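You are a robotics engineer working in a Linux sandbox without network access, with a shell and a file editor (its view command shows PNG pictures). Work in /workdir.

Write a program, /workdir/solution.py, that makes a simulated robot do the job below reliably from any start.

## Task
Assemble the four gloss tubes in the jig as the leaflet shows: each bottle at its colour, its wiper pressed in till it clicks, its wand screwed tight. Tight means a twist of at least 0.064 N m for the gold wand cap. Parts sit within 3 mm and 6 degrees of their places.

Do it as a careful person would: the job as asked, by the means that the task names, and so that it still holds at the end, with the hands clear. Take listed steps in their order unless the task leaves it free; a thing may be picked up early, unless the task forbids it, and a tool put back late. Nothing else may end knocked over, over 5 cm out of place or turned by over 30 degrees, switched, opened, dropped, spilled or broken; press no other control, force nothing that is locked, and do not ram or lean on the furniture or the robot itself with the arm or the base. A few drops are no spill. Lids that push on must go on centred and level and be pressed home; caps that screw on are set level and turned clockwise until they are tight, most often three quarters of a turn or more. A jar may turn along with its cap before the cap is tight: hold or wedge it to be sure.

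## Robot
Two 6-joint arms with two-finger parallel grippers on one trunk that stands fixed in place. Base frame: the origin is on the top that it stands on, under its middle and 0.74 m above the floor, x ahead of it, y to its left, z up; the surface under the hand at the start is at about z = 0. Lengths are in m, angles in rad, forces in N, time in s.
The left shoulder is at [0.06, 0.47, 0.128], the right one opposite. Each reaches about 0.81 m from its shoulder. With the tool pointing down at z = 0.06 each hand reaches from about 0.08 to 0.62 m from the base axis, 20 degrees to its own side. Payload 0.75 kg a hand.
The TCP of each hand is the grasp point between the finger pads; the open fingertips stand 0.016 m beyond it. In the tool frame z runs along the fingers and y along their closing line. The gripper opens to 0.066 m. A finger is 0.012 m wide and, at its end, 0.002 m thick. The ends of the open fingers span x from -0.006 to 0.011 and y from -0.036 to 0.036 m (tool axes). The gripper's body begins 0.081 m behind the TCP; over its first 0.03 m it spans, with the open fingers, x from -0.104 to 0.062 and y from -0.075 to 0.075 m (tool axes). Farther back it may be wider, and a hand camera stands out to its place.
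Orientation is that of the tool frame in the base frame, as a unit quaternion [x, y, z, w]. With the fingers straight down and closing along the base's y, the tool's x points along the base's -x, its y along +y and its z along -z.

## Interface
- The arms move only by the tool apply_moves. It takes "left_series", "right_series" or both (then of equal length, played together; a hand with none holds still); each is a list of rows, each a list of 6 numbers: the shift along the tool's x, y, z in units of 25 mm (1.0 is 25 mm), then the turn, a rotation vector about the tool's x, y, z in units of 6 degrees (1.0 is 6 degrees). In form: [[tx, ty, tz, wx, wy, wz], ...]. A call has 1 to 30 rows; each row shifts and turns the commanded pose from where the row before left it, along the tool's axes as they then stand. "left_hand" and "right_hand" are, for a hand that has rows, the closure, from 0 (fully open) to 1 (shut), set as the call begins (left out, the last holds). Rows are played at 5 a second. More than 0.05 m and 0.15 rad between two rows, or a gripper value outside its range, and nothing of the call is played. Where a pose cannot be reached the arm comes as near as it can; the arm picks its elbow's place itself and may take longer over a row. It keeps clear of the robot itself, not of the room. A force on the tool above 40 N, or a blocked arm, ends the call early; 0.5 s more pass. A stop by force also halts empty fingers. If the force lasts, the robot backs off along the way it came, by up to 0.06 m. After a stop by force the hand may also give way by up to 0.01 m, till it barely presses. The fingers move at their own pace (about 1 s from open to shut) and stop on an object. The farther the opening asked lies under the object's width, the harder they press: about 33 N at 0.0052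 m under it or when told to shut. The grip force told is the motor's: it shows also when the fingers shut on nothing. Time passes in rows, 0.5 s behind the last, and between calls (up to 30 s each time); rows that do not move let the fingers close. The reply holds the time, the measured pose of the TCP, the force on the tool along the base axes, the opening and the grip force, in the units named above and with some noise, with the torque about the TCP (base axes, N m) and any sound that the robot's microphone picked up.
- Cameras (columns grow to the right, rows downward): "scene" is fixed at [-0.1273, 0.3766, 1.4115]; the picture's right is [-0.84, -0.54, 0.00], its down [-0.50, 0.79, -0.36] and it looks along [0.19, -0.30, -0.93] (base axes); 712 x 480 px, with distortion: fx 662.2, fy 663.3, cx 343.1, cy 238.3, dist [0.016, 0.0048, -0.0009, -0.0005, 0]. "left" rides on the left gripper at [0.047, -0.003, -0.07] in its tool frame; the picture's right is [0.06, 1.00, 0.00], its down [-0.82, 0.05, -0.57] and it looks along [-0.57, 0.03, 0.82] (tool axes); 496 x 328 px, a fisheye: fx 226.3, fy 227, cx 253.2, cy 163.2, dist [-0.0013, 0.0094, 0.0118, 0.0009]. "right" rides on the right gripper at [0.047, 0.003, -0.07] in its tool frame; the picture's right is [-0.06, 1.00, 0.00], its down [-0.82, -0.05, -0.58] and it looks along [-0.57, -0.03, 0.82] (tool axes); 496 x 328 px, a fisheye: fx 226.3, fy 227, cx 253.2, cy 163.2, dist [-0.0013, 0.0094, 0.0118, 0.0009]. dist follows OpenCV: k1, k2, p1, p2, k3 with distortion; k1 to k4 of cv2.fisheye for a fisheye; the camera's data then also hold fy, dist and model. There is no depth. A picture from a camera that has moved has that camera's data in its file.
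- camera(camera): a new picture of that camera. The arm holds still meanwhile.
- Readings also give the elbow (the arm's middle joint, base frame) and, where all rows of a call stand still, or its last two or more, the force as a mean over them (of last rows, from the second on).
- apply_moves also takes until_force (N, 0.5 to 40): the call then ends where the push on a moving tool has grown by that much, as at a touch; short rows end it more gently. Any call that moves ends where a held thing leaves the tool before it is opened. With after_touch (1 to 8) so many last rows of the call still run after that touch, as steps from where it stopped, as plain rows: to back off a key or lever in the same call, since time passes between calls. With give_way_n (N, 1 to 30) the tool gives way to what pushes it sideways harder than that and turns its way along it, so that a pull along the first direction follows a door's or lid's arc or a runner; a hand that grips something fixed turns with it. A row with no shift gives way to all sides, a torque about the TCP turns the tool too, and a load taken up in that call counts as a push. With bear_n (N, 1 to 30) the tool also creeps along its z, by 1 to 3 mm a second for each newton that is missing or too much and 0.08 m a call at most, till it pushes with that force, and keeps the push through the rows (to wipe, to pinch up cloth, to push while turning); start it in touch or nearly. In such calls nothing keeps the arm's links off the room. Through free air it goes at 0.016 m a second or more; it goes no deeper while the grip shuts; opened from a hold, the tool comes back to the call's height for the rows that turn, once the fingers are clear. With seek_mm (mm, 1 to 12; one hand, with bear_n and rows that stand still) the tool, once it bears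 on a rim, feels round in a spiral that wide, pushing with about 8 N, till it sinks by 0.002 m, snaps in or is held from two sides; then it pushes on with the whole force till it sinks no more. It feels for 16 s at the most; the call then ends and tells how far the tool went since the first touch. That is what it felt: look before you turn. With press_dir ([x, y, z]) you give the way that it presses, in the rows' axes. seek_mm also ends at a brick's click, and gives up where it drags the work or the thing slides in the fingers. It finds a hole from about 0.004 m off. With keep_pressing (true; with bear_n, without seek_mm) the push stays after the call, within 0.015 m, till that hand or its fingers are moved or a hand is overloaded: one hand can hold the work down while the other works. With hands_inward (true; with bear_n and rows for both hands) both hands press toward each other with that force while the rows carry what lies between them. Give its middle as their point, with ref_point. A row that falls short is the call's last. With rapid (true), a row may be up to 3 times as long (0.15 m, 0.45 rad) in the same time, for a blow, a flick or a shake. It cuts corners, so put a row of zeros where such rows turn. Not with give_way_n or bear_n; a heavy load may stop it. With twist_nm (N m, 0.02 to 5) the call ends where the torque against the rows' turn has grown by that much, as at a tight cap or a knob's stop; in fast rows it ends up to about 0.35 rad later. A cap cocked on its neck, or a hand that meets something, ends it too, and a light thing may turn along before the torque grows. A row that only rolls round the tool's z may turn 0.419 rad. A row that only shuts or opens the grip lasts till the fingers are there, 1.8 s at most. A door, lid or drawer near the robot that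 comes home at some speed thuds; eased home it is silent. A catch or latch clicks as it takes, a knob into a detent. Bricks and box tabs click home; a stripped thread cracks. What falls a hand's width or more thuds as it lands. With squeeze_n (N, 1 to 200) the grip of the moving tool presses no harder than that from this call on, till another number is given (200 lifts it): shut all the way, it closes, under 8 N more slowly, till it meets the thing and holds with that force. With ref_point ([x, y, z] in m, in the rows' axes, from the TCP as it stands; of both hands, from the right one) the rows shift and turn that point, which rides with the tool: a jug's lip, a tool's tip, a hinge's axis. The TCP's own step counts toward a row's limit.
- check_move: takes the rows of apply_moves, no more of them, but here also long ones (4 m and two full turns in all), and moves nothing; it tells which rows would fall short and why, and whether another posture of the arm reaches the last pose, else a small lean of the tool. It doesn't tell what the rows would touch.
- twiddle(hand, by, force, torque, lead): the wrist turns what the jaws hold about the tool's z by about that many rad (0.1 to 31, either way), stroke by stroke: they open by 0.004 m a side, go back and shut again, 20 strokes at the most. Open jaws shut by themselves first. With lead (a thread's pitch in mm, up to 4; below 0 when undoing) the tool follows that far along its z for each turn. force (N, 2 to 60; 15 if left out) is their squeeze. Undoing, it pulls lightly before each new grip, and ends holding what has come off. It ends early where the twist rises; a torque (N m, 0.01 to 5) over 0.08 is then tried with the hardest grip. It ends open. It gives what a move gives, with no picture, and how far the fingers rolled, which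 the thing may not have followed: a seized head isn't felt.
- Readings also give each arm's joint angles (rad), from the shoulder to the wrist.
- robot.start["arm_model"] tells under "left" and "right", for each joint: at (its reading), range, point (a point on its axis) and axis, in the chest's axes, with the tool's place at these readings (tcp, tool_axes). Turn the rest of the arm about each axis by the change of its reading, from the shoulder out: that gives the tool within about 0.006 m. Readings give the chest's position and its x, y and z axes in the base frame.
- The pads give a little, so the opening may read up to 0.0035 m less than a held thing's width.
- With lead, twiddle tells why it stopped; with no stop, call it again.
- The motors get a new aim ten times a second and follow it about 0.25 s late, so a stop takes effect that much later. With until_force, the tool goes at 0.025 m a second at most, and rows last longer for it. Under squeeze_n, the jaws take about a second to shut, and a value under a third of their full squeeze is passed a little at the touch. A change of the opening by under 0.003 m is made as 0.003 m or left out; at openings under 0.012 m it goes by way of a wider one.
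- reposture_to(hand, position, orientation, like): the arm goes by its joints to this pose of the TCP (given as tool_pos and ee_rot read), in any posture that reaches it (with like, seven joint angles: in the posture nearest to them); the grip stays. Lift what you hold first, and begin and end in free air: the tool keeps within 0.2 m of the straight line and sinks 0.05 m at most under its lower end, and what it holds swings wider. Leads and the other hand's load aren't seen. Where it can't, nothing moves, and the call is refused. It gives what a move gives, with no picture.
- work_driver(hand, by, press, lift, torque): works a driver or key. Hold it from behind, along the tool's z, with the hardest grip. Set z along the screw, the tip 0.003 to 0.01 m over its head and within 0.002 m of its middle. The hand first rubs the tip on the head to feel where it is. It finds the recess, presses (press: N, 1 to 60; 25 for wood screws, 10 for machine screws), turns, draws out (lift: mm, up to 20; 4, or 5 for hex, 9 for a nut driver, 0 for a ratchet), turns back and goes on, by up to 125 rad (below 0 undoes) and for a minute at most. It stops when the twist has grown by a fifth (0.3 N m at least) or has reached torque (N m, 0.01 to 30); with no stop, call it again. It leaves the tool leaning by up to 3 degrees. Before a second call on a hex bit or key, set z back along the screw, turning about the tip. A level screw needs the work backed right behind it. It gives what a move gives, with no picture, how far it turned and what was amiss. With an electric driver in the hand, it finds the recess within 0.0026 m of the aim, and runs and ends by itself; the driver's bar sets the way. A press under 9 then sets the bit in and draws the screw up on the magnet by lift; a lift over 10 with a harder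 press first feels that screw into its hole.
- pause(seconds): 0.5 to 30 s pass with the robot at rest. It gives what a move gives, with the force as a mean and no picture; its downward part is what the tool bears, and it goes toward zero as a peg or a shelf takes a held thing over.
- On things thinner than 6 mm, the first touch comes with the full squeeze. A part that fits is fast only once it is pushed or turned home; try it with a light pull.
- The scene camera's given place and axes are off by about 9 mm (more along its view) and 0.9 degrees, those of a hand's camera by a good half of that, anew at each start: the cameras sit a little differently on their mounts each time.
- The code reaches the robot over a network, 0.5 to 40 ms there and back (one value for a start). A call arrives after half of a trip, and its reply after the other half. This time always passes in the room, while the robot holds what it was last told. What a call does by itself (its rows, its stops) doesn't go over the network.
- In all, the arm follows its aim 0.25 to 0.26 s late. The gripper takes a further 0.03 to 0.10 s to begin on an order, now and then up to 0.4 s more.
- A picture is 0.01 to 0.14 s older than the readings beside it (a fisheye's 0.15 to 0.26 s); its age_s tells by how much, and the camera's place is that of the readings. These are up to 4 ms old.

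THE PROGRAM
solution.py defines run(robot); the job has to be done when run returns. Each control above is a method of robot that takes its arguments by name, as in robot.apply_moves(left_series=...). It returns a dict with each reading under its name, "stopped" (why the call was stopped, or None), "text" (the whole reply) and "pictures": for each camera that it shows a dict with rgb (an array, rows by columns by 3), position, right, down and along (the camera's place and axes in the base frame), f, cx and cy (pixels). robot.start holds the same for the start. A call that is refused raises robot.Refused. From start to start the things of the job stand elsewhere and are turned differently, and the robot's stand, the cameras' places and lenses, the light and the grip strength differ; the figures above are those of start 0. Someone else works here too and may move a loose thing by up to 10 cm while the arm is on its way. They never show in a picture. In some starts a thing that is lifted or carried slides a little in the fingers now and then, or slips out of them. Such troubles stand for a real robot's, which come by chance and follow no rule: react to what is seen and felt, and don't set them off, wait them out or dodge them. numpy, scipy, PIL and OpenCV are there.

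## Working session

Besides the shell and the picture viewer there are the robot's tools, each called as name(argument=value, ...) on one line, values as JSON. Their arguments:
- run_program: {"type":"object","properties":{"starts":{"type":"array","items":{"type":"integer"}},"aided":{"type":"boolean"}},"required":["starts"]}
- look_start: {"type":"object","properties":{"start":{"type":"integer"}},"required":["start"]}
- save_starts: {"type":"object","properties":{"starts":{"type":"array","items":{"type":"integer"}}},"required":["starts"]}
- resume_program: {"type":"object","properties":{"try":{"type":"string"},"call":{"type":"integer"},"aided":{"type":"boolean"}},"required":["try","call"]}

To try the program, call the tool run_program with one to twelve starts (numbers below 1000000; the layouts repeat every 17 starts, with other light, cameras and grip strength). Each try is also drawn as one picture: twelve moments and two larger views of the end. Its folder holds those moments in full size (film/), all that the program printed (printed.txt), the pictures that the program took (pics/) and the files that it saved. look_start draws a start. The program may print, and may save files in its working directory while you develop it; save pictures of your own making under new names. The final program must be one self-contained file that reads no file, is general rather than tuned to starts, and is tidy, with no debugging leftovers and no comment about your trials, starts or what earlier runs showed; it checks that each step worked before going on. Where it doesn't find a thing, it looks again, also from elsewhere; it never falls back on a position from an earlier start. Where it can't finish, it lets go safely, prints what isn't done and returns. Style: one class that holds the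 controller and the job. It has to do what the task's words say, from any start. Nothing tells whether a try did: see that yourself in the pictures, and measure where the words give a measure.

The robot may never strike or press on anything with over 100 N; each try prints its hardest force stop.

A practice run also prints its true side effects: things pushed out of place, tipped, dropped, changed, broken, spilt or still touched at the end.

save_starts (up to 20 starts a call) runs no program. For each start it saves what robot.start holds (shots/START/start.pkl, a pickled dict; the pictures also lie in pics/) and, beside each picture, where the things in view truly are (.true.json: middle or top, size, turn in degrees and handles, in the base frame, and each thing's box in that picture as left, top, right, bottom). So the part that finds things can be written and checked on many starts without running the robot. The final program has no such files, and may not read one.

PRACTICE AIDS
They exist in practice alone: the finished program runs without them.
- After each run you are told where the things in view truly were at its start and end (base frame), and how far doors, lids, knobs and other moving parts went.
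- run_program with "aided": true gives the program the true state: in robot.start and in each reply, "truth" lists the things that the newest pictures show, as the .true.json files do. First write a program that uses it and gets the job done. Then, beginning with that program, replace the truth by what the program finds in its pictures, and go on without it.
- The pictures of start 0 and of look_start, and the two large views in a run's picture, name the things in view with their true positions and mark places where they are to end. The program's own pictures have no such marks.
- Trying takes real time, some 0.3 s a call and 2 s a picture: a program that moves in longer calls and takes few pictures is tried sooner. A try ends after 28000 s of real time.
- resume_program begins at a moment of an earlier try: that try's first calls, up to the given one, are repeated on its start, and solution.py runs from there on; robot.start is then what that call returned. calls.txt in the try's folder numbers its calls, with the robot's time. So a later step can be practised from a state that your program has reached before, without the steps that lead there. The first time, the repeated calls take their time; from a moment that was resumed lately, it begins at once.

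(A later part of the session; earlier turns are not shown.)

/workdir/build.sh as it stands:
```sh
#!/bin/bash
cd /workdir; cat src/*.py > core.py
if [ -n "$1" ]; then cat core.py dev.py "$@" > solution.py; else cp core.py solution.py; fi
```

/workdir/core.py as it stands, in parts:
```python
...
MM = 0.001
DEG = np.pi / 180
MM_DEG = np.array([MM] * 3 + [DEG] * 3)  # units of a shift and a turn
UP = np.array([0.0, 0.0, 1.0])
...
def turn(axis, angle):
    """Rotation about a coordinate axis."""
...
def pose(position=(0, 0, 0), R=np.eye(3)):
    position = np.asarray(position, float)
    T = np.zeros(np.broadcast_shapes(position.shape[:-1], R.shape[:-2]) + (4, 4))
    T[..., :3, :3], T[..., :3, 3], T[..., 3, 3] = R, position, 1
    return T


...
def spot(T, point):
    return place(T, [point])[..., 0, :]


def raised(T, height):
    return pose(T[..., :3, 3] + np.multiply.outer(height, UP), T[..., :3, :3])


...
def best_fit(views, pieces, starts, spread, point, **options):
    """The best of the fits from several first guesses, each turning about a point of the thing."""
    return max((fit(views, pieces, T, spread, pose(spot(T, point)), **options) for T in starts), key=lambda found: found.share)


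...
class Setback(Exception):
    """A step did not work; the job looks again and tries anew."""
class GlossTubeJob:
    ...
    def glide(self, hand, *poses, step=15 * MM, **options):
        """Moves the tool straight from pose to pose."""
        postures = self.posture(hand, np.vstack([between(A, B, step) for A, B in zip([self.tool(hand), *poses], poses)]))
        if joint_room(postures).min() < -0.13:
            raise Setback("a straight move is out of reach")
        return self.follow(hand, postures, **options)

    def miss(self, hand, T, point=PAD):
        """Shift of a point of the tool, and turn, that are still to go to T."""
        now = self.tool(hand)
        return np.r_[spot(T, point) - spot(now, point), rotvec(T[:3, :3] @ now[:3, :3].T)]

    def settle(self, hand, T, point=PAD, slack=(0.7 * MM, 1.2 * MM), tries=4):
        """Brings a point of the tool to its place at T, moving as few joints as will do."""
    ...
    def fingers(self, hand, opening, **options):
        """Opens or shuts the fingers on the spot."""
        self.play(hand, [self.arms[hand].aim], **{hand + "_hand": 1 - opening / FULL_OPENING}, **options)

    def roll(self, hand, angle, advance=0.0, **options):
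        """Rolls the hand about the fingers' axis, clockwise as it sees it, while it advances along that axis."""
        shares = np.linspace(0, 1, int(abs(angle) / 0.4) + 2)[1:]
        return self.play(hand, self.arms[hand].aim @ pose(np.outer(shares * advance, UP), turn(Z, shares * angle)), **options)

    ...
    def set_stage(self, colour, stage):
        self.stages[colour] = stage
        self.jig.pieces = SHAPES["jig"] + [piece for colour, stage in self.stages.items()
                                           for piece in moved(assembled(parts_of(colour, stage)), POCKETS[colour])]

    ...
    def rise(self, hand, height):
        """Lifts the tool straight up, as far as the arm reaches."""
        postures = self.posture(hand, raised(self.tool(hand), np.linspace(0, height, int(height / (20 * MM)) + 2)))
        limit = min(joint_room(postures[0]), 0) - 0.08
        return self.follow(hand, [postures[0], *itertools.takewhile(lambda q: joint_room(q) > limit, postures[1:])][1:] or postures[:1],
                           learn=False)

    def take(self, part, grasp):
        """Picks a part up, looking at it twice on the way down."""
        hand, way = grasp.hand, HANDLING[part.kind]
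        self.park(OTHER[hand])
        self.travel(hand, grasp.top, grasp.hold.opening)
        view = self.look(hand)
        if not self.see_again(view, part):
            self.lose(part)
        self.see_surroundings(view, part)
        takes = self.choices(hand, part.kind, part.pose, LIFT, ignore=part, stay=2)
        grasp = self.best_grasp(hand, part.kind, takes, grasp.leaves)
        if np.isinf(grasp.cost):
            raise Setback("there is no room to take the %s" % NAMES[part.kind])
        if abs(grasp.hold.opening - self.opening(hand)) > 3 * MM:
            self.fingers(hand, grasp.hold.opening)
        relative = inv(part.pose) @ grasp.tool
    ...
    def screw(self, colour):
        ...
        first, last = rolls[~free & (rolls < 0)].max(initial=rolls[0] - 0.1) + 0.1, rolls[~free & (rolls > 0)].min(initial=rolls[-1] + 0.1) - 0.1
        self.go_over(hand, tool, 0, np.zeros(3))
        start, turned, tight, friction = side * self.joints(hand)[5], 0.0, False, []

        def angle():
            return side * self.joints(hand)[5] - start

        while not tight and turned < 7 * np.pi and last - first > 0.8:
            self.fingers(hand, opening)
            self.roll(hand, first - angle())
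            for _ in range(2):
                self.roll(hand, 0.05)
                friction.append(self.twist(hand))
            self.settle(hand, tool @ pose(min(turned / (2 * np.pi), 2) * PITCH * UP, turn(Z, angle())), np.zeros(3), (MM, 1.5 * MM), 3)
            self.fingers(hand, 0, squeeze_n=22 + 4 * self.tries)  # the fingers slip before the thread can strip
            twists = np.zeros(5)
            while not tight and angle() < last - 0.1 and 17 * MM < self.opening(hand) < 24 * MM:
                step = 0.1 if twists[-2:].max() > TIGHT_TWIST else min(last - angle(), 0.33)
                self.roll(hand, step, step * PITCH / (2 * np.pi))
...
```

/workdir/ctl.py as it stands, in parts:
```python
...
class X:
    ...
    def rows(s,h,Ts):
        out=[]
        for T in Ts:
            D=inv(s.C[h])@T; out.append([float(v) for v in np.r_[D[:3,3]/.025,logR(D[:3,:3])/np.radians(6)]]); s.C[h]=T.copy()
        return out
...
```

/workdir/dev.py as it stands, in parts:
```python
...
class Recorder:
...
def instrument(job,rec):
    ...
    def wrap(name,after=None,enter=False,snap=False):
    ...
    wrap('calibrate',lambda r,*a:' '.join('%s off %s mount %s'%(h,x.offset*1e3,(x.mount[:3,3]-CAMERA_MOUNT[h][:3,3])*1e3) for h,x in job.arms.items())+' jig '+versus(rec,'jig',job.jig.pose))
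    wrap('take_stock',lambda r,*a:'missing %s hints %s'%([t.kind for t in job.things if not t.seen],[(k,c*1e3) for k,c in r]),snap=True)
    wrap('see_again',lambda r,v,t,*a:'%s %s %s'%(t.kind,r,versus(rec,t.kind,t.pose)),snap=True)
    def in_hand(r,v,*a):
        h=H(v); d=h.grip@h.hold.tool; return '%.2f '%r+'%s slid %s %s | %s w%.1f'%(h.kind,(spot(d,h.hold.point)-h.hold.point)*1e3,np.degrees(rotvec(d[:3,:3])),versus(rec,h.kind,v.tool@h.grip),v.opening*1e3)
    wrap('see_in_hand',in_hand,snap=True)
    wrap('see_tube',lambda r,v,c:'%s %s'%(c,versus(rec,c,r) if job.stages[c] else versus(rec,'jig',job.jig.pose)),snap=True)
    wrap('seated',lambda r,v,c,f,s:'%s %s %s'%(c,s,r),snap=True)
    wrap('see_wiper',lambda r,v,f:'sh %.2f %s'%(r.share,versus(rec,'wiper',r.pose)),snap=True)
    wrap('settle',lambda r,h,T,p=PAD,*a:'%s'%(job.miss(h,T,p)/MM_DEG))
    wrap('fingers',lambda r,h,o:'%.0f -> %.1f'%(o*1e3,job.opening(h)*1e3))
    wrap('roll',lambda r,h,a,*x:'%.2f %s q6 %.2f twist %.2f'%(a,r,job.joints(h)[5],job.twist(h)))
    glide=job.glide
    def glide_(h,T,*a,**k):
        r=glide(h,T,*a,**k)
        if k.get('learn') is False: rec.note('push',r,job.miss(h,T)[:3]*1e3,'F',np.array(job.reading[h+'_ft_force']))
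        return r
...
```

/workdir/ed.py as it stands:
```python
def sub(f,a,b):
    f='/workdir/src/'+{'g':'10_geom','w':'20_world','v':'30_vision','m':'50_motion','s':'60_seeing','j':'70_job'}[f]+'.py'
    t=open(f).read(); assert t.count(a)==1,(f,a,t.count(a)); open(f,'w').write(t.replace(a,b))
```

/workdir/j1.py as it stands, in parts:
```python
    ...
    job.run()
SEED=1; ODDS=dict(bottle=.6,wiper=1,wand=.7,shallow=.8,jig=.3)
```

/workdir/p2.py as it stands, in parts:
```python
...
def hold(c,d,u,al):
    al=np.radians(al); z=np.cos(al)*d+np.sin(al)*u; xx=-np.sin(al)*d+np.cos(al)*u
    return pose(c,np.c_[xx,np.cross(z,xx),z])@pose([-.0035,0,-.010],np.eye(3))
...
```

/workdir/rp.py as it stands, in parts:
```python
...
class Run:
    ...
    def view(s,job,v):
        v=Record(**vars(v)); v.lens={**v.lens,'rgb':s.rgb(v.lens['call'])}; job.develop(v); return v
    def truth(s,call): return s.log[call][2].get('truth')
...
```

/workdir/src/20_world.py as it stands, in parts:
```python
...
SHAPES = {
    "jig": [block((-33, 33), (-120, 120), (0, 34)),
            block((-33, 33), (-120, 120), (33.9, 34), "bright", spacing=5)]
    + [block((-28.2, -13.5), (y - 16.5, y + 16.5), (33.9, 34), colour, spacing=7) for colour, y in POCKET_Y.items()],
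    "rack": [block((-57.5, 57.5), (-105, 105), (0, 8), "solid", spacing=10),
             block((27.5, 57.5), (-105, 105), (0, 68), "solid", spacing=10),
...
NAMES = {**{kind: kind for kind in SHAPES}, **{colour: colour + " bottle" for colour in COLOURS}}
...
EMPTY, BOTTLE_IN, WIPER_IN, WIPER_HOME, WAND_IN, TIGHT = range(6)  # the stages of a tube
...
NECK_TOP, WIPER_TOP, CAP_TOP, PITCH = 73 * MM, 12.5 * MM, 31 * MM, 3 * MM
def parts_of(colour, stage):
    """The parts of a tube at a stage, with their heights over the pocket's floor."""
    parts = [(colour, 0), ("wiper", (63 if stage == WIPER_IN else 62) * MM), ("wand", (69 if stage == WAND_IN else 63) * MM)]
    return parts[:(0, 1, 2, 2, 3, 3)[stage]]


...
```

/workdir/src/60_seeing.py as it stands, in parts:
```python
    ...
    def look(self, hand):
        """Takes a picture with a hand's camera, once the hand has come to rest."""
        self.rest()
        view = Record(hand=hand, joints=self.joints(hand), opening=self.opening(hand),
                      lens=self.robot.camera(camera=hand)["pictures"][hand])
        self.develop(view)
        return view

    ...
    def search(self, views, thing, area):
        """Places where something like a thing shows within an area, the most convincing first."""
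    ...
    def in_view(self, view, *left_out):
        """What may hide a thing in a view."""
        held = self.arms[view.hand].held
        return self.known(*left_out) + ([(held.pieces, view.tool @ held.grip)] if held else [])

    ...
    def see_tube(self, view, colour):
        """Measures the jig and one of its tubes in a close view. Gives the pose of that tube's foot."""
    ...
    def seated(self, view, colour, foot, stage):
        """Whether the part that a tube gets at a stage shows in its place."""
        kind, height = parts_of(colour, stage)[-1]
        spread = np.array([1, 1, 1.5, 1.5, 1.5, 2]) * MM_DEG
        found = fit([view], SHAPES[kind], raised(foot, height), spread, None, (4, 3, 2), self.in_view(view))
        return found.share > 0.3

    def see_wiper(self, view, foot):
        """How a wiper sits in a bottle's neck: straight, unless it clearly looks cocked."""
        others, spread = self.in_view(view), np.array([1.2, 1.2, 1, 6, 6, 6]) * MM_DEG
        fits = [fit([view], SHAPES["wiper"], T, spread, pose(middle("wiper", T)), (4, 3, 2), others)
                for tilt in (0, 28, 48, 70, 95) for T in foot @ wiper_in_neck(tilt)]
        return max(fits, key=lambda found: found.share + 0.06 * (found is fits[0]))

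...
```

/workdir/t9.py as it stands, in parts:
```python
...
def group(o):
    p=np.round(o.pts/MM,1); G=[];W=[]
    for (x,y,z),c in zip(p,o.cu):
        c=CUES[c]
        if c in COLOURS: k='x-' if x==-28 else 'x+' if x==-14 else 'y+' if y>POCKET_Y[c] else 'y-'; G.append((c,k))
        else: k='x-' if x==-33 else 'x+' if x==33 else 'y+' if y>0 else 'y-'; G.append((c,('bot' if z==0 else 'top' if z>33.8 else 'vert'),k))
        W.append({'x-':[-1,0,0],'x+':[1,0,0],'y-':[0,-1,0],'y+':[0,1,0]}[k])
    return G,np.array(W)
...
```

View /workdir/viz/a.png

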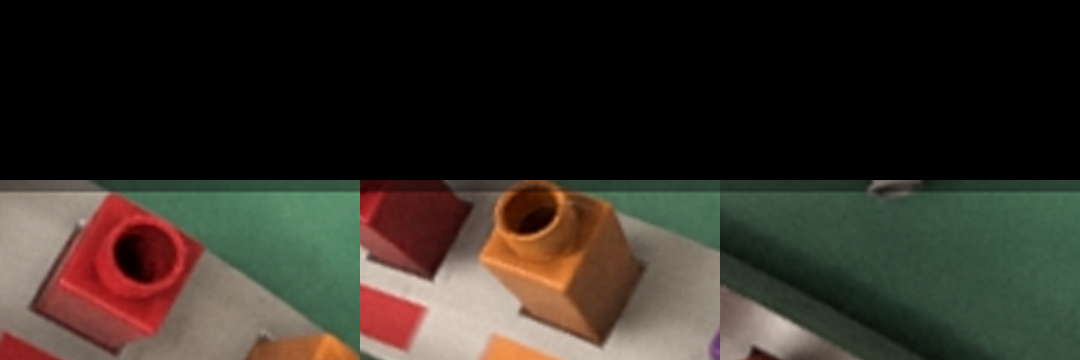

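```bash
cd /workdir; export OMP_NUM_THREADS=1; python - <<'E'
from ed import sub
sub('s','np.array([0, 120, 240]) + self.random.uniform(0, 120)','np.arange(0, 360, 90) + self.random.uniform(0, 90)')
sub('s','0.03 * turn(Z, way)[:, 0], 0.22, 14 * DEG','0.05 * turn(Z, way)[:, 0], 0.24, 10 * DEG')
sub('s','self.views[-33:] + views','self.views[-32:] + views')
sub('j','''        if not self.glide(hand, tool, learn=False) or self.miss(hand, tool)[2] < -5 * MM:
            raise Setback("the fingers met something beside the %s" % NAMES[part.kind])
        self.settle(hand, tool, slack=(MM, 1.2 * MM), tries=2)
''','''        arrived, short = self.glide(hand, tool, learn=False), -self.miss(hand, tool)[2]
        if not arrived or short > 5 * MM:
            raise Setback("the fingers met something beside the %s" % NAMES[part.kind])
        self.settle(hand, raised(tool, short * (short > 2.5 * MM)), slack=(MM, 1.2 * MM), tries=2)
''')
sub('j','''        self.arms[hand].held, part.hold, part.grip, part.doubts = part, grasp.hold, pose(offset) @ inv(grasp.hold.tool), 0
''','''        self.arms[hand].held, part.hold, part.grip = part, grasp.hold, pose(offset) @ inv(grasp.hold.tool)
        part.doubts = int(caught)  # its tilt isn't known well enough to put it straight back
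''')
E
./build.sh; cat > z11.py <<'E'
from rp import *
import sys
out=[]
for d in sorted(glob.glob('runs/016_start*')):
    R=Run(d.split('/')[1]); rows={4:[],5:[]}
    for c,n,st,args in R.snaps:
        if n!='seated' or args[3]<4: continue
        job=R.job(st); v=R.view(job,args[0]); col,foot,stage=args[1:4]
        tr=min((t for t in R.truth(c) if 'wand cap' in t['name']),key=lambda t:norm(np.array(t['centre'])-spot(foot,[0,0,.05])))
        job.set_stage(col,WIPER_HOME); f0=job.see_tube(v,col)
        F=best_fit([v],SHAPES['wand'],raised(f0,np.array([63,69])*MM),np.array([.4,.4,4,.5,.5,1])*MM_DEG,[0,0,.03],reaches=(4,3,2),others=job.in_view(v))
        rows[stage].append(((F.pose[2,3]-f0[2,3])*1e3,tr['centre'][2]*1e3+2.5,F.share*100))
    for s in rows: print(d[-2:],s,np.round(np.array(rows[s]).T[0],1),np.round(np.array(rows[s]).T[1]).astype(int))
E
timeout 570 python z11.py; grep -h " roll " runs/016_start34/dev.txt | head -3; cat > z12.py <<'E'
import glob,re,numpy as np
T=[]
for f in sorted(glob.glob('runs/01[3456]_start*/dev.txt')):
    cur=None
    for l in open(f):
        if re.search(r' screw \w+',l): cur=[0,0]; T.append(cur)
        m=re.search(r'fingers (\d+) ->',l)
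        if m and cur: cur[1]=m.group(1)=='0'
        m=re.search(r' roll (\S+)',l)
        if m and cur and cur[1]: cur[0]+=float(m.group(1))
print(np.sort(np.round([t[0] for t in T],1)))
E
python z12.py
```

```text
34 4 [69.3 69.  69.3 68.8 68.4 68.2 70.  69.2] [70 70 70 70 70 70 70 70]
34 5 [62.4 61.3 63.8 64.2] [64 64 64 64]
35 4 [66.3 68.2 67.5 66.8 68.2 68.8 69.8 69.5] [70 70 70 70 70 70 70 70]
35 5 [63.  63.1 63.2 63.4] [64 64 64 64]
 693  963  279      roll -2.40 True q6 -2.79 twist 0.00 
 694  964  279      roll 0.05 True q6 -2.75 twist -0.03 
 695  964  279      roll 0.05 True q6 -2.70 twist 0.03 
[ 0.   0.   0.   0.  12.5 12.5 12.5 12.5 12.6 12.6 12.6 12.6 12.7 12.7
 12.7 12.7 12.7 12.7 12.7 12.7 12.7 12.7 12.7 12.7 12.7 12.7 12.7 12.7
 12.7 12.7 12.7 12.7 12.7 12.7 12.7 12.7 12.7 12.7 12.7 12.7 12.7 12.7
 12.7 12.7 12.7 12.7 12.7 12.8 12.8 12.8 12.8 12.8 12.8 12.8 12.8 12.8
 12.8 12.8 12.8 12.8 12.8 12.8 12.8 12.8 12.8 12.8 12.8 12.8 12.8 12.8
 12.8 12.8 12.8 12.8 12.9 12.9 12.9 12.9 12.9 13.  13.  13.  13.  13.
 13.  13.  13.  13.  13.  13.  13.1 13.1 13.1 13.1 13.1 13.1 13.1 13.1
 13.1 13.1 13.1 13.1 13.1 13.1 13.1 13.1 13.1 13.1 13.1 13.1 13.1 13.1
 13.1 13.1 13.1 13.1 13.1 13.1 13.1 13.1 13.1 13.1 13.1 13.6]Traceback (most recent call last):
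  File "/workdir/z11.py", line 10, in <module>
    job.set_stage(col,WIPER_HOME); f0=job.see_tube(v,col)
                                      ~~~~~~~~~~~~^^^^^^^
  File "/workdir/core.py", line 1238, in see_tube
    self.lose(self.jig)
    ~~~~~~~~~^^^^^^^^^^
  File "/workdir/core.py", line 1179, in lose
    raise Setback("the %s is not where it was" % NAMES[thing.kind])
core.Setback: the jig is not where it was
```

```bash
cd /workdir; export OMP_NUM_THREADS=1; cat > z11.py <<'E'
from rp import *
import sys
rows={4:[],5:[]}
for d in sorted(glob.glob('runs/016_start*'))[:8]:
    R=Run(d.split('/')[1]); seen=set()
    for c,n,st,args in R.snaps[::-1]:
        if n!='seated' or args[3]<4 or (args[1],args[3]) in seen: continue
        job=R.job(st); v=R.view(job,args[0]); col,foot,stage=args[1:4]; seen.add((col,stage))
        job.set_stage(col,TIGHT); f0=job.see_tube(v,col); r=[]
        for sp in ([.4,.4,4,.5,.5,1],[.7,.7,4,1,1,1]):
            F=best_fit([v],SHAPES['wand'],raised(f0,np.array([63,69])*MM),np.array(sp)*MM_DEG,[0,0,.03],reaches=(4,3,2),others=job.in_view(v))
            r+=[(F.pose[2,3]-f0[2,3])*1e3,F.share*100]
        rows[stage].append(r)
for s in rows:
    for k in range(4): print(s,k,np.round(np.sort(np.array(rows[s])[:,k]),1))
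E
timeout 570 python z11.py
```

```text
4 0 [67.1 67.4 67.4 67.7 67.8 67.8 67.9 68.  68.  68.1 68.2 68.2 68.3 68.3 68.4 68.5 68.6 68.7 68.7 68.8 68.8 69.1 69.1 69.2 69.3 69.4 69.5 70.1 70.1 70.3 70.5]
4 1 [55.7 62.2 64.9 66.3 66.5 66.5 67.  67.1 68.5 69.  69.3 69.5 70.6 71.7 72.8 73.8 74.4 74.7 75.6 75.9 76.1 77.6 78.6 80.6 80.7 81.1 81.8 82.4 85.6 86.3 87. ]
4 2 [67.  67.4 67.5 67.6 67.8 68.  68.  68.  68.2 68.2 68.2 68.2 68.3 68.4 68.5 68.6 68.6 68.6 68.6 68.7 68.9 68.9 68.9 69.  69.1 69.2 69.4 69.5 69.6 70.1 70.3]
4 3 [57.  62.4 64.8 66.7 67.4 69.1 69.4 71.1 71.2 71.8 72.6 73.3 73.6 74.9 75.1 75.8 75.9 76.1 76.1 76.9 80.3 80.6 80.8 81.  82.3 82.3 82.9 83.4 83.9 84.6 85.6]
5 0 [61.9 62.2 62.2 62.7 62.8 63.  63.1 63.1 63.2 63.2 63.2 63.3 63.3 63.4 63.5 63.5 63.5 63.5 63.5 63.7 63.7 63.7 63.8 63.8 63.8 64.2 64.2 64.2 64.3 64.7 65. ]
5 1 [49.5 51.5 53.5 55.5 57.2 57.4 57.6 57.8 59.4 59.8 60.1 60.8 60.9 61.5 61.8 62.2 62.3 62.3 62.6 63.6 64.2 65.2 65.4 66.2 66.5 67.6 67.8 71.  72.5 77.5 83.6]
5 2 [61.7 62.1 62.2 62.3 62.4 63.1 63.2 63.2 63.4 63.5 63.5 63.5 63.6 63.6 63.6 63.6 63.7 63.7 63.8 63.8 63.9 63.9 63.9 64.  64.  64.1 64.1 64.3 64.3 64.4 64.8]
5 3 [49.1 50.5 55.3 55.4 55.8 57.5 57.8 58.5 59.3 59.6 60.2 60.8 61.2 61.6 61.9 61.9 62.1 62.6 63.  63.4 64.  65.1 65.5 66.2 66.5 68.  68.  72.1 73.7 78.9 85.2]
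```

```bash
cd /workdir; export OMP_NUM_THREADS=1; python - <<'E'
from ed import sub
sub('s','''    def see_wiper(self''','''    def cap_is_down(self, view, colour):
        """Whether a tube's cap shows at the end of its thread rather than at the beginning."""
        foot, heights = self.see_tube(view, colour), [parts_of(colour, stage)[-1][1] for stage in (TIGHT, WAND_IN)]
        found = best_fit([view], SHAPES["wand"], raised(foot, heights), np.array([0.7, 0.7, 4, 1, 1, 1]) * MM_DEG, CAP_TOP * UP,
                         reaches=(4, 3, 2), others=self.in_view(view))
        return found.share > 0.3 and found.pose[2, 3] - foot[2, 3] < np.mean(heights)

    def see_wiper(self''')
sub('j','''        self.fingers(hand, opening)
        self.rise(hand, 45 * MM)
''','''        if tight and turned < 2 * np.pi and not self.tries:  # so soon, it may sit cocked on the thread: take the stroke back
            self.roll(hand, first - angle(), (first - angle()) * PITCH / (2 * np.pi))
            tight = False
        self.fingers(hand, opening)
        self.rise(hand, 45 * MM)
''')
sub('j','''        view = self.look(hand)
        if not self.seated(view, colour, self.see_tube(view, colour), TIGHT):
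''','''        if not self.cap_is_down(self.look(hand), colour):
''')
t=open('dev.py').read().replace("    wrap('see_wiper'","    wrap('cap_is_down',lambda r,v,c:'%s %s'%(c,r),snap=True)\n    wrap('see_wiper'"); open('dev.py','w').write(t)
t=open('j1.py').read().replace('SEED=1; ODDS=dict(bottle=.6,wiper=1,wand=.7,shallow=.8,jig=.3)','SEED=2; ODDS=dict(bottle=.5,wiper=.8,wand=1,shallow=.6,jig=.2)'); open('j1.py','w').write(t)
E
./build.sh; python - <<'E'
from rp import *
R=Run('016_start36'); 
for c,n,st,args in R.snaps:
    if n=='seated' and args[3]>=4:
        job=R.job(st); v=R.view(job,args[0]); job.set_stage(args[1],TIGHT); print(args[3],job.cap_is_down(v,args[1]),end='; ')
E
./build.sh j1.py; rm -rf src_017; cp -r src src_017
```

```text
4 False; 4 False; 4 True; 4 False; 4 False; 5 True; 4 False; 5 True; 4 False; 5 True; 4 False; 5 True; 
```

run_program(starts=[44,45,46,47,48,49,50,52,54,59], aided=true)

```text
start 44: the program ran to its end; ended at 1684 s after 1171 calls; force stops 0; side effects: none; picture: runs/017_start44/film.png
truly, at the start (base frame, m): capping jig middle [0.318, 0.023, 0.017], turned -90.0 degrees; pink gloss bottle middle [0.445, 0.148, 0.037], turned -85.0 degrees; red gloss bottle middle [0.306, 0.294, 0.043], turned -90.0 degrees; orange gloss bottle middle [0.306, 0.23, 0.043], turned -90.0 degrees; purple gloss bottle middle [0.37, 0.294, 0.043], turned -90.0 degrees; neck wiper middle [0.235, -0.181, 0.006], turned 16.0 degrees; gold wand cap middle [0.341, -0.142, 0.011], turned -33.0 degrees; neck wiper middle [0.191, -0.357, 0.006], turned -24.0 degrees; gold wand cap middle [0.445, -0.219, 0.01], turned 177.0 degrees; neck wiper middle [0.21, -0.225, 0.006], turned -49.0 degrees; gold wand cap middle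 [0.463, -0.304, 0.011], turned 79.0 degrees; neck wiper middle [0.205, -0.32, 0.006], turned 56.0 degrees; gold wand cap middle [0.427, -0.111, 0.01], turned 100.0 degrees; wand rack middle [0.338, -0.248, 0.034], turned -90.0 degrees; gloss tube leaflet middle [0.588, 0.063, 0.133], turned -90.0 degrees; bottle board middle [0.338, 0.262, 0.008], turned -90.0 degrees
truly, at the end (base frame, m): capping jig middle [0.318, 0.023, 0.017], turned -90.0 degrees; pink gloss bottle middle [0.326, 0.11, 0.047], turned -90.0 degrees; red gloss bottle middle [0.326, 0.052, 0.047], turned 179.0 degrees; orange gloss bottle middle [0.326, -0.006, 0.047], turned -91.0 degrees; purple gloss bottle middle [0.326, -0.064, 0.047], turned 90.0 degrees; gold wand cap middle [0.326, 0.11, 0.061], turned -127.0 degrees; gold wand cap middle [0.326, -0.006, 0.061], turned -166.0 degrees; gold wand cap middle [0.407, -0.175, 0.044], turned 175.0 degrees; neck wiper middle [0.206, -0.315, 0.006], turned 60.0 degrees; gold wand cap middle [0.326, 0.052, 0.061], turned -151.0 degrees; bottle board middle [0.335, 0.263, 0.008], turned -90.0 degrees; wand rack middle [0.338, -0.249, 0.034], turned -90.0 degrees; blue air hose middle [0.493, 0.391, 0.004]; black hose plug middle [0.471, -0.457, 0.007], turned 1.0 degrees; black air hose middle [0.492, -0.345, 0.004]; blue hose plug middle [0.471, 0.502, 0.007], turned 180.0 degrees
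Setback: the left arm was stopped on its way
Setback: the purple bottle is not where it was
Setback: no purple bottle is in sight
Setback: no purple bottle is in sight
Setback: the purple bottle is not where it was
Setback: no purple bottle is in sight
Setback: no purple bottle is in sight
Setback: the right arm was stopped on its way
Setback: the right arm was stopped on its way
The purple tube is not finished: its bottle is not in the jig.
The orange tube is finished.
The red tube is finished.
The pink tube is finished.

start 45: the program ran to its end; ended at 1528 s after 1046 calls; force stops 0; side effects: none; picture: runs/017_start45/film.png
truly, at the start (base frame, m): capping jig middle [0.168, 0.073, 0.017], turned -90.0 degrees; pink gloss bottle middle [0.223, 0.282, 0.043], turned -87.0 degrees; red gloss bottle middle [-0.056, 0.32, 0.037], turned -115.0 degrees; orange gloss bottle middle [0.069, 0.208, 0.037], turned 131.0 degrees; purple gloss bottle middle [0.219, 0.346, 0.043], turned -87.0 degrees; neck wiper middle [0.07, -0.051, 0.006], turned 44.0 degrees; gold wand cap middle [0.111, 0.175, 0.01], turned 47.0 degrees; neck wiper middle [0.153, -0.172, 0.014], turned -90.0 degrees; gold wand cap middle [0.34, -0.247, 0.011], turned 28.0 degrees; neck wiper middle [0.068, -0.185, 0.006], turned 71.0 degrees; gold wand cap middle [0.087, -0.11, 0.01], turned -12.0 degrees; neck wiper middle [0.064, -0.294, 0.006], turned -155.0 degrees; gold wand cap middle [0.214, -0.352, 0.01], turned -4.0 degrees; gloss tube leaflet middle [0.431, 0.089, 0.133], turned -85.0 degrees; wand rack middle [0.188, -0.198, 0.034], turned -90.0 degrees; bottle board middle [0.189, 0.312, 0.008], turned -87.0 degrees
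truly, at the end (base frame, m): capping jig middle [0.168, 0.073, 0.017], turned -90.0 degrees; pink gloss bottle middle [0.176, 0.16, 0.047], turned -91.0 degrees; red gloss bottle middle [0.176, 0.102, 0.047], turned -1.0 degrees; orange gloss bottle middle [0.176, 0.044, 0.047], turned 179.0 degrees; purple gloss bottle middle [0.176, -0.014, 0.047], turned -91.0 degrees; gold wand cap middle [0.176, 0.044, 0.061], turned 100.0 degrees; gold wand cap middle [0.176, -0.014, 0.061], turned -157.0 degrees; gold wand cap middle [0.176, 0.102, 0.061], turned 51.0 degrees; gold wand cap middle [0.176, 0.16, 0.061], turned -146.0 degrees; black hose plug middle [0.321, -0.407, 0.007], turned 0.0 degrees; bottle board middle [0.188, 0.312, 0.008], turned -86.0 degrees; black air hose middle [0.343, -0.295, 0.004]; black hose plug middle [0.365, -0.407, 0.007], turned 0.0 degrees; blue air hose middle [0.343, 0.441, 0.004]; wand rack middle [0.188, -0.2, 0.034], turned -89.0 degrees; black hose plug middle [0.406, -0.407, 0.007], turned 0.0 degrees
Setback: the left arm was stopped on its way
Setback: the wand is not where it was
Setback: the right arm was stopped on its way
The purple tube is finished.
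The orange tube is finished.
The red tube is finished.
The pink tube is finished.

start 46: the program ran to its end; ended at 1592 s after 1113 calls; force stops 0; side effects: none; picture: runs/017_start46/film.png
truly, at the start (base frame, m): capping jig middle [0.268, 0.023, 0.017], turned -90.0 degrees; pink gloss bottle middle [0.347, 0.118, 0.037], turned 178.0 degrees; red gloss bottle middle [0.256, 0.294, 0.043], turned -90.0 degrees; orange gloss bottle middle [0.145, 0.072, 0.037], turned 76.0 degrees; purple gloss bottle middle [0.32, 0.294, 0.043], turned -90.0 degrees; neck wiper middle [0.278, -0.201, 0.014], turned 88.0 degrees; gold wand cap middle [0.274, -0.116, 0.011], turned 99.0 degrees; neck wiper middle [0.236, -0.258, 0.014], turned 33.0 degrees; gold wand cap middle [0.356, -0.315, 0.011], turned -6.0 degrees; neck wiper middle [0.18, -0.279, 0.006], turned -133.0 degrees; gold wand cap middle [0.352, -0.379, 0.01], turned 18.0 degrees; neck wiper middle [0.264, -0.338, 0.014], turned 77.0 degrees; gold wand cap middle [0.182, -0.161, 0.01], turned -128.0 degrees; wand rack middle [0.288, -0.248, 0.034], turned -90.0 degrees; gloss tube leaflet middle [0.527, 0.003, 0.133], turned -105.0 degrees; black air hose middle [0.443, -0.345, 0.004]
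truly, at the end (base frame, m): capping jig middle [0.268, 0.023, 0.017], turned -90.0 degrees; pink gloss bottle middle [0.276, 0.11, 0.047], turned 179.0 degrees; red gloss bottle middle [0.276, 0.052, 0.047], turned -91.0 degrees; orange gloss bottle middle [0.276, -0.006, 0.047], turned 90.0 degrees; purple gloss bottle middle [0.276, -0.064, 0.047], turned -180.0 degrees; gold wand cap middle [0.276, 0.052, 0.061], turned 82.0 degrees; gold wand cap middle [0.276, 0.11, 0.061], turned 145.0 degrees; gold wand cap middle [0.276, -0.006, 0.061], turned -135.0 degrees; gold wand cap middle [0.276, -0.064, 0.061], turned 82.0 degrees; wand rack middle [0.29, -0.258, 0.034], turned -92.0 degrees; bottle board middle [0.288, 0.263, 0.008], turned -90.0 degrees; blue air hose middle [0.443, 0.39, 0.004]; black air hose middle [0.443, -0.345, 0.004]; black hose plug middle [0.421, -0.457, 0.007], turned 0.0 degrees; blue hose plug middle [0.421, 0.502, 0.007], turned 180.0 degrees; black hose plug middle [0.465, -0.457, 0.007], turned 0.0 degrees
Setback: the purple bottle is not where it was
Setback: the left arm was stopped on its way
Setback: the right arm was stopped on its way
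Setback: the wiper is not where it was
Setback: the right arm was stopped on its way
The purple tube is finished.
The orange tube is finished.
The red tube is finished.
The pink tube is finished.

start 47: the program ran to its end; ended at 1618 s after 1116 calls; force stops 0; side effects: none; picture: runs/017_start47/film.png
truly, at the start (base frame, m): capping jig middle [0.218, 0.023, 0.017], turned -90.0 degrees; pink gloss bottle middle [0.308, 0.246, 0.043], turned -54.0 degrees; red gloss bottle middle [0.01, 0.299, 0.037], turned -157.0 degrees; orange gloss bottle middle [0.07, 0.191, 0.037], turned -175.0 degrees; purple gloss bottle middle [0.271, 0.298, 0.043], turned -54.0 degrees; neck wiper middle [0.041, -0.155, 0.006], turned -134.0 degrees; gold wand cap middle [0.308, -0.265, 0.01], turned 99.0 degrees; neck wiper middle [0.123, -0.278, 0.006], turned -175.0 degrees; gold wand cap middle [0.281, -0.026, 0.01], turned -118.0 degrees; neck wiper middle [0.08, -0.325, 0.006], turned -18.0 degrees; gold wand cap middle [0.288, -0.409, 0.011], turned -88.0 degrees; neck wiper middle [0.143, -0.33, 0.006], turned 175.0 degrees; gold wand cap middle [0.193, -0.119, 0.011], turned 101.0 degrees; blue hose plug middle [0.415, 0.502, 0.007], turned -180.0 degrees; blue hose plug middle [0.371, 0.502, 0.007], turned 180.0 degrees; blue hose plug middle [0.456, 0.502, 0.007], turned 180.0 degrees
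truly, at the end (base frame, m): capping jig middle [0.218, 0.023, 0.017], turned -90.0 degrees; pink gloss bottle middle [0.226, 0.11, 0.047], turned -90.0 degrees; red gloss bottle middle [0.226, 0.052, 0.047], turned 179.0 degrees; orange gloss bottle middle [0.226, -0.006, 0.047], turned 179.0 degrees; purple gloss bottle middle [0.226, -0.064, 0.047], turned -91.0 degrees; gold wand cap middle [0.226, 0.11, 0.061], turned -141.0 degrees; gold wand cap middle [0.226, -0.064, 0.061], turned 61.0 degrees; gold wand cap middle [0.226, -0.006, 0.061], turned -131.0 degrees; gold wand cap middle [0.226, 0.052, 0.061], turned -5.0 degrees; wand rack middle [0.238, -0.248, 0.034], turned -90.0 degrees; bottle board middle [0.263, 0.254, 0.008], turned -54.0 degrees; blue air hose middle [0.393, 0.39, 0.004]; black air hose middle [0.393, -0.345, 0.004]; black hose plug middle [0.371, -0.457, 0.007], turned 0.0 degrees; blue hose plug middle [0.371, 0.502, 0.007], turned 180.0 degrees; black hose plug middle [0.415, -0.457, 0.007], turned 0.0 degrees
Setback: the left arm was stopped on its way
Setback: the purple bottle doesn't go in
Setback: the jig is not where it was
Setback: the right arm was stopped on its way
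Setback: the right arm was stopped on its way
The purple tube is finished.
The orange tube is finished.
The red tube is finished.
The pink tube is finished.

start 48: the program ran to its end; ended at 2163 s after 1329 calls; force stops 1, the hardest at 41 N; side effects: gloss wiper3 on the floor; air hose black1 was pushed out of place; air hose black1 is still touched; picture: runs/017_start48/film.png
truly, at the start (base frame, m): capping jig middle [0.218, 0.073, 0.017], turned -90.0 degrees; pink gloss bottle middle [0.331, 0.206, 0.037], turned 47.0 degrees; red gloss bottle middle [0.195, 0.358, 0.043], turned -92.0 degrees; orange gloss bottle middle [0.193, 0.294, 0.043], turned -92.0 degrees; purple gloss bottle middle [0.259, 0.356, 0.043], turned -92.0 degrees; gold wand cap middle [0.323, -0.155, 0.01], turned -117.0 degrees; neck wiper middle [0.029, -0.239, 0.006], turned 150.0 degrees; gold wand cap middle [0.381, -0.209, 0.011], turned -108.0 degrees; neck wiper middle [0.19, -0.184, 0.014], turned -54.0 degrees; gold wand cap middle [0.306, 0.003, 0.01], turned -100.0 degrees; gold wand cap middle [0.249, -0.134, 0.018], turned -90.0 degrees; wand rack middle [0.238, -0.198, 0.034], turned -90.0 degrees; gloss tube leaflet middle [0.496, 0.055, 0.133], turned -85.0 degrees; black air hose middle [0.393, -0.295, 0.004]; bottle board middle [0.226, 0.325, 0.008], turned -92.0 degrees; black air hose middle [0.478, -0.295, 0.004]
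truly, at the end (base frame, m): capping jig middle [0.218, 0.073, 0.017], turned -90.0 degrees; pink gloss bottle middle [0.226, 0.16, 0.047], turned 0.0 degrees; red gloss bottle middle [0.226, 0.102, 0.047], turned 89.0 degrees; orange gloss bottle middle [0.226, 0.044, 0.047], turned -91.0 degrees; purple gloss bottle middle [0.226, -0.014, 0.047], turned -91.0 degrees; gold wand cap middle [0.226, 0.044, 0.061], turned -13.0 degrees; gold wand cap middle [0.226, 0.102, 0.061], turned 5.0 degrees; gold wand cap middle [0.226, -0.014, 0.061], turned 45.0 degrees; gold wand cap middle [0.249, -0.134, 0.018], turned -90.0 degrees; bottle board middle [0.226, 0.324, 0.008], turned -91.0 degrees; wand rack middle [0.238, -0.198, 0.034], turned -90.0 degrees; blue air hose middle [0.393, 0.441, 0.004]; black hose plug middle [0.456, -0.407, 0.007], turned 0.0 degrees; black air hose middle [0.478, -0.295, 0.004]; blue air hose middle [0.478, 0.441, 0.004]; black hose plug middle [0.5, -0.407, 0.007], turned 0.0 degrees
Setback: the left arm was stopped on its way
Setback: the fingers met something beside the red bottle
Setback: the right arm was stopped on its way
Setback: the wiper is not where it was
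Setback: the wiper is not where it was
Setback: the wiper is not where it was
Setback: the wiper is not where it was
Setback: the wiper is not where it was
Setback: the wiper is not where it was
Setback: the wand is not where it was
Setback: the right arm was stopped on its way
The purple tube is finished.
The orange tube is finished.
The red tube is finished.
The pink tube is not finished: it has no wiper.

start 49: the program ran to its end; ended at 1497 s after 1061 calls; force stops 0; side effects: none; picture: runs/017_start49/film.png
truly, at the start (base frame, m): capping jig middle [0.218, 0.023, 0.017], turned -90.0 degrees; pink gloss bottle middle [0.319, 0.192, 0.037], turned -113.0 degrees; red gloss bottle middle [0.183, 0.297, 0.043], turned -83.0 degrees; orange gloss bottle middle [0.191, 0.234, 0.043], turned -83.0 degrees; purple gloss bottle middle [0.247, 0.305, 0.043], turned -83.0 degrees; neck wiper middle [0.146, -0.174, 0.006], turned -155.0 degrees; gold wand cap middle [0.304, 0.05, 0.01], turned 83.0 degrees; neck wiper middle [0.208, -0.205, 0.014], turned -134.0 degrees; gold wand cap middle [0.248, -0.164, 0.018], turned 72.0 degrees; neck wiper middle [0.111, -0.216, 0.006], turned -161.0 degrees; gold wand cap middle [0.232, -0.352, 0.011], turned -129.0 degrees; neck wiper middle [0.085, -0.349, 0.006], turned -102.0 degrees; gold wand cap middle [0.311, -0.336, 0.011], turned 150.0 degrees; gloss tube leaflet middle [0.494, 0.037, 0.133], turned -87.0 degrees; wand rack middle [0.238, -0.248, 0.034], turned -90.0 degrees; bottle board middle [0.219, 0.269, 0.008], turned -83.0 degrees
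truly, at the end (base frame, m): capping jig middle [0.218, 0.023, 0.017], turned -90.0 degrees; pink gloss bottle middle [0.226, 0.11, 0.047], turned -90.0 degrees; red gloss bottle middle [0.226, 0.052, 0.047], turned -91.0 degrees; orange gloss bottle middle [0.226, -0.006, 0.047], turned -91.0 degrees; purple gloss bottle middle [0.226, -0.064, 0.047], turned -180.0 degrees; gold wand cap middle [0.226, -0.006, 0.061], turned -15.0 degrees; gold wand cap middle [0.226, 0.11, 0.061], turned -56.0 degrees; gold wand cap middle [0.226, -0.064, 0.061], turned -173.0 degrees; gold wand cap middle [0.226, 0.052, 0.061], turned -54.0 degrees; wand rack middle [0.236, -0.24, 0.034], turned -93.0 degrees; bottle board middle [0.218, 0.271, 0.008], turned -83.0 degrees; black air hose middle [0.393, -0.345, 0.004]; blue air hose middle [0.393, 0.391, 0.004]; black hose plug middle [0.371, -0.457, 0.007], turned 0.0 degrees; black hose plug middle [0.415, -0.457, 0.007], turned 0.0 degrees; blue hose plug middle [0.371, 0.502, 0.007], turned 180.0 degrees
Setback: the right arm was stopped on its way
Setback: the right arm was stopped on its way
Setback: the wand is not where it was
Setback: a straight move is out of reach
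The purple tube is finished.
The orange tube is finished.
The red tube is finished.
The pink tube is finished.

start 50: the program ran to its end; ended at 1523 s after 1089 calls; force stops 0; side effects: none; picture: runs/017_start50/film.png
truly, at the start (base frame, m): capping jig middle [0.268, 0.073, 0.017], turned -90.0 degrees; pink gloss bottle middle [0.364, 0.163, 0.037], turned 87.0 degrees; red gloss bottle middle [0.159, 0.359, 0.037], turned 19.0 degrees; orange gloss bottle middle [0.119, 0.154, 0.037], turned -103.0 degrees; purple gloss bottle middle [0.323, 0.348, 0.043], turned -93.0 degrees; neck wiper middle [0.26, -0.145, 0.014], turned -109.0 degrees; gold wand cap middle [0.228, -0.115, 0.015], turned 169.0 degrees; neck wiper middle [0.123, -0.289, 0.006], turned -116.0 degrees; gold wand cap middle [0.27, -0.07, 0.01], turned 173.0 degrees; neck wiper middle [0.182, -0.215, 0.006], turned -85.0 degrees; gold wand cap middle [0.36, 0.074, 0.01], turned -113.0 degrees; neck wiper middle [0.167, -0.274, 0.006], turned 77.0 degrees; gold wand cap middle [0.297, -0.32, 0.019], turned -167.0 degrees; wand rack middle [0.288, -0.198, 0.034], turned -90.0 degrees; gloss tube leaflet middle [0.528, 0.048, 0.133], turned -89.0 degrees; black air hose middle [0.443, -0.295, 0.004]
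truly, at the end (base frame, m): capping jig middle [0.268, 0.073, 0.017], turned -90.0 degrees; pink gloss bottle middle [0.276, 0.16, 0.047], turned 90.0 degrees; red gloss bottle middle [0.276, 0.102, 0.047], turned -90.0 degrees; orange gloss bottle middle [0.276, 0.044, 0.047], turned -1.0 degrees; purple gloss bottle middle [0.276, -0.014, 0.047], turned 179.0 degrees; gold wand cap middle [0.276, -0.014, 0.061], turned -121.0 degrees; gold wand cap middle [0.276, 0.16, 0.061], turned -171.0 degrees; gold wand cap middle [0.276, 0.102, 0.061], turned 70.0 degrees; gold wand cap middle [0.276, 0.044, 0.061], turned -82.0 degrees; bottle board middle [0.288, 0.318, 0.008], turned -92.0 degrees; wand rack middle [0.289, -0.198, 0.034], turned -90.0 degrees; black hose plug middle [0.421, -0.407, 0.007], turned 0.0 degrees; black air hose middle [0.443, -0.295, 0.004]; blue air hose middle [0.443, 0.44, 0.004]; black hose plug middle [0.465, -0.407, 0.007], turned 0.0 degrees; black hose plug middle [0.506, -0.407, 0.007], turned 0.0 degrees
Setback: the left arm was stopped on its way
Setback: the right arm was stopped on its way
Setback: the left arm was stopped on its way
The purple tube is finished.
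The orange tube is finished.
The red tube is finished.
The pink tube is finished.

start 52: the program ran to its end; ended at 1446 s after 1062 calls; force stops 0; side effects: none; picture: runs/017_start52/film.png
truly, at the start (base frame, m): capping jig middle [0.268, 0.073, 0.017], turned -90.0 degrees; pink gloss bottle middle [0.319, 0.282, 0.043], turned -95.0 degrees; red gloss bottle middle [0.16, 0.344, 0.037], turned 138.0 degrees; orange gloss bottle middle [0.131, 0.113, 0.037], turned 90.0 degrees; purple gloss bottle middle [0.324, 0.346, 0.043], turned -95.0 degrees; neck wiper middle [0.187, -0.089, 0.006], turned -141.0 degrees; gold wand cap middle [0.374, -0.282, 0.011], turned -143.0 degrees; neck wiper middle [0.158, -0.194, 0.006], turned -57.0 degrees; gold wand cap middle [0.35, -0.035, 0.011], turned -14.0 degrees; neck wiper middle [0.199, -0.238, 0.006], turned -110.0 degrees; gold wand cap middle [0.407, -0.265, 0.011], turned 67.0 degrees; neck wiper middle [0.212, -0.334, 0.006], turned -154.0 degrees; gold wand cap middle [0.377, -0.154, 0.01], turned 129.0 degrees; gloss tube leaflet middle [0.518, 0.072, 0.133], turned -90.0 degrees; wand rack middle [0.288, -0.198, 0.034], turned -90.0 degrees; black air hose middle [0.443, -0.295, 0.004]
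truly, at the end (base frame, m): capping jig middle [0.268, 0.073, 0.017], turned -90.0 degrees; pink gloss bottle middle [0.276, 0.16, 0.047], turned -91.0 degrees; red gloss bottle middle [0.276, 0.102, 0.047], turned -180.0 degrees; orange gloss bottle middle [0.276, 0.044, 0.047], turned 89.0 degrees; purple gloss bottle middle [0.276, -0.014, 0.047], turned 180.0 degrees; gold wand cap middle [0.276, -0.014, 0.061], turned -69.0 degrees; gold wand cap middle [0.276, 0.044, 0.061], turned 170.0 degrees; gold wand cap middle [0.276, 0.16, 0.061], turned -160.0 degrees; gold wand cap middle [0.276, 0.102, 0.061], turned -150.0 degrees; bottle board middle [0.288, 0.317, 0.008], turned -94.0 degrees; wand rack middle [0.288, -0.198, 0.034], turned -90.0 degrees; black hose plug middle [0.421, -0.407, 0.007], turned 0.0 degrees; blue air hose middle [0.443, 0.441, 0.004]; black air hose middle [0.443, -0.295, 0.004]; black hose plug middle [0.465, -0.407, 0.007], turned 0.0 degrees; blue hose plug middle [0.421, 0.552, 0.007], turned 180.0 degrees
Setback: the right arm was stopped on its way
Setback: the pink tube's wiper has caught in the neck
Setback: the right arm was stopped on its way
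The purple tube is finished.
The orange tube is finished.
The red tube is finished.
The pink tube is finished.

start 54: the program ran to its end; ended at 1912 s after 1313 calls; force stops 0; side effects: none; picture: runs/017_start54/film.png
truly, at the start (base frame, m): capping jig middle [0.268, 0.073, 0.017], turned -90.0 degrees; pink gloss bottle middle [0.383, 0.367, 0.037], turned -17.0 degrees; red gloss bottle middle [0.248, 0.468, 0.037], turned -122.0 degrees; orange gloss bottle middle [0.256, 0.291, 0.043], turned -85.0 degrees; purple gloss bottle middle [0.314, 0.36, 0.043], turned -85.0 degrees; neck wiper middle [0.164, -0.044, 0.006], turned -7.0 degrees; gold wand cap middle [0.404, 0.089, 0.012], turned 136.0 degrees; neck wiper middle [0.146, -0.172, 0.006], turned 100.0 degrees; gold wand cap middle [0.363, -0.292, 0.012], turned 128.0 degrees; neck wiper middle [0.152, -0.281, 0.006], turned -119.0 degrees; gold wand cap middle [0.366, -0.36, 0.011], turned 35.0 degrees; neck wiper middle [0.253, -0.276, 0.014], turned -90.0 degrees; gold wand cap middle [0.349, -0.131, 0.056], turned -136.0 degrees; wand rack middle [0.288, -0.198, 0.034], turned -90.0 degrees; gloss tube leaflet middle [0.534, 0.049, 0.133], turned -102.0 degrees; black air hose middle [0.443, -0.295, 0.004]
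truly, at the end (base frame, m): capping jig middle [0.268, 0.073, 0.017], turned -90.0 degrees; pink gloss bottle middle [0.276, 0.16, 0.047], turned -91.0 degrees; red gloss bottle middle [0.276, 0.102, 0.047], turned 179.0 degrees; orange gloss bottle middle [0.276, 0.044, 0.047], turned -91.0 degrees; purple gloss bottle middle [0.276, -0.014, 0.047], turned 179.0 degrees; gold wand cap middle [0.276, 0.044, 0.061], turned 44.0 degrees; gold wand cap middle [0.276, 0.102, 0.061], turned 97.0 degrees; gold wand cap middle [0.276, -0.014, 0.061], turned 102.0 degrees; gold wand cap middle [0.276, 0.16, 0.061], turned -55.0 degrees; bottle board middle [0.284, 0.326, 0.008], turned -85.0 degrees; wand rack middle [0.287, -0.198, 0.034], turned -90.0 degrees; black hose plug middle [0.421, -0.407, 0.007], turned 0.0 degrees; black air hose middle [0.443, -0.295, 0.004]; blue air hose middle [0.443, 0.44, 0.004]; black hose plug middle [0.465, -0.407, 0.007], turned 0.0 degrees; black hose plug middle [0.506, -0.407, 0.007], turned 0.0 degrees
Setback: the left arm was stopped on its way
Setback: the right arm was stopped on its way
Setback: the wiper is not where it was
Setback: the wiper is not where it was
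Setback: the wiper is not where it was
Setback: the wiper is not where it was
Setback: the wand is not where it was
Setback: the wand has slid in the fingers
Setback: the right arm was stopped on its way
The purple tube is finished.
The orange tube is finished.
The red tube is finished.
The pink tube is finished.

start 59: the program ran to its end; ended at 1515 s after 1097 calls; force stops 0; side effects: none; picture: runs/017_start59/film.png
truly, at the start (base frame, m): capping jig middle [0.268, 0.073, 0.017], turned -90.0 degrees; pink gloss bottle middle [0.372, 0.205, 0.037], turned -28.0 degrees; red gloss bottle middle [0.243, 0.342, 0.043], turned -79.0 degrees; orange gloss bottle middle [0.255, 0.279, 0.043], turned -79.0 degrees; purple gloss bottle middle [0.306, 0.354, 0.043], turned -79.0 degrees; neck wiper middle [0.153, -0.05, 0.006], turned -153.0 degrees; gold wand cap middle [0.405, -0.131, 0.011], turned -120.0 degrees; neck wiper middle [0.124, -0.318, 0.006], turned 58.0 degrees; gold wand cap middle [0.319, -0.313, 0.011], turned 89.0 degrees; neck wiper middle [0.154, -0.242, 0.006], turned -12.0 degrees; gold wand cap middle [0.379, 0.115, 0.01], turned 17.0 degrees; neck wiper middle [0.216, -0.276, 0.006], turned 87.0 degrees; gold wand cap middle [0.418, -0.053, 0.01], turned -82.0 degrees; wand rack middle [0.288, -0.198, 0.034], turned -90.0 degrees; bottle board middle [0.281, 0.316, 0.008], turned -79.0 degrees; gloss tube leaflet middle [0.538, 0.087, 0.133], turned -85.0 degrees
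truly, at the end (base frame, m): capping jig middle [0.268, 0.073, 0.017], turned -90.0 degrees; pink gloss bottle middle [0.276, 0.16, 0.047], turned 0.0 degrees; red gloss bottle middle [0.276, 0.102, 0.047], turned -91.0 degrees; orange gloss bottle middle [0.276, 0.044, 0.047], turned -91.0 degrees; purple gloss bottle middle [0.276, -0.014, 0.047], turned 179.0 degrees; gold wand cap middle [0.276, 0.044, 0.061], turned -56.0 degrees; gold wand cap middle [0.276, 0.102, 0.061], turned -129.0 degrees; gold wand cap middle [0.276, 0.16, 0.061], turned -157.0 degrees; gold wand cap middle [0.276, -0.014, 0.061], turned 149.0 degrees; bottle board middle [0.279, 0.316, 0.008], turned -79.0 degrees; wand rack middle [0.288, -0.198, 0.034], turned -90.0 degrees; black hose plug middle [0.421, -0.407, 0.007], turned 0.0 degrees; blue air hose middle [0.443, 0.441, 0.004]; black air hose middle [0.443, -0.295, 0.004]; black hose plug middle [0.465, -0.407, 0.007], turned 0.0 degrees; blue hose plug middle [0.421, 0.552, 0.007], turned 180.0 degrees
Setback: the right arm was stopped on its way
Setback: the pink tube's wiper has caught in the neck
Setback: the right arm was stopped on its way
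The purple tube is finished.
The orange tube is finished.
The red tube is finished.
The pink tube is finished.
```

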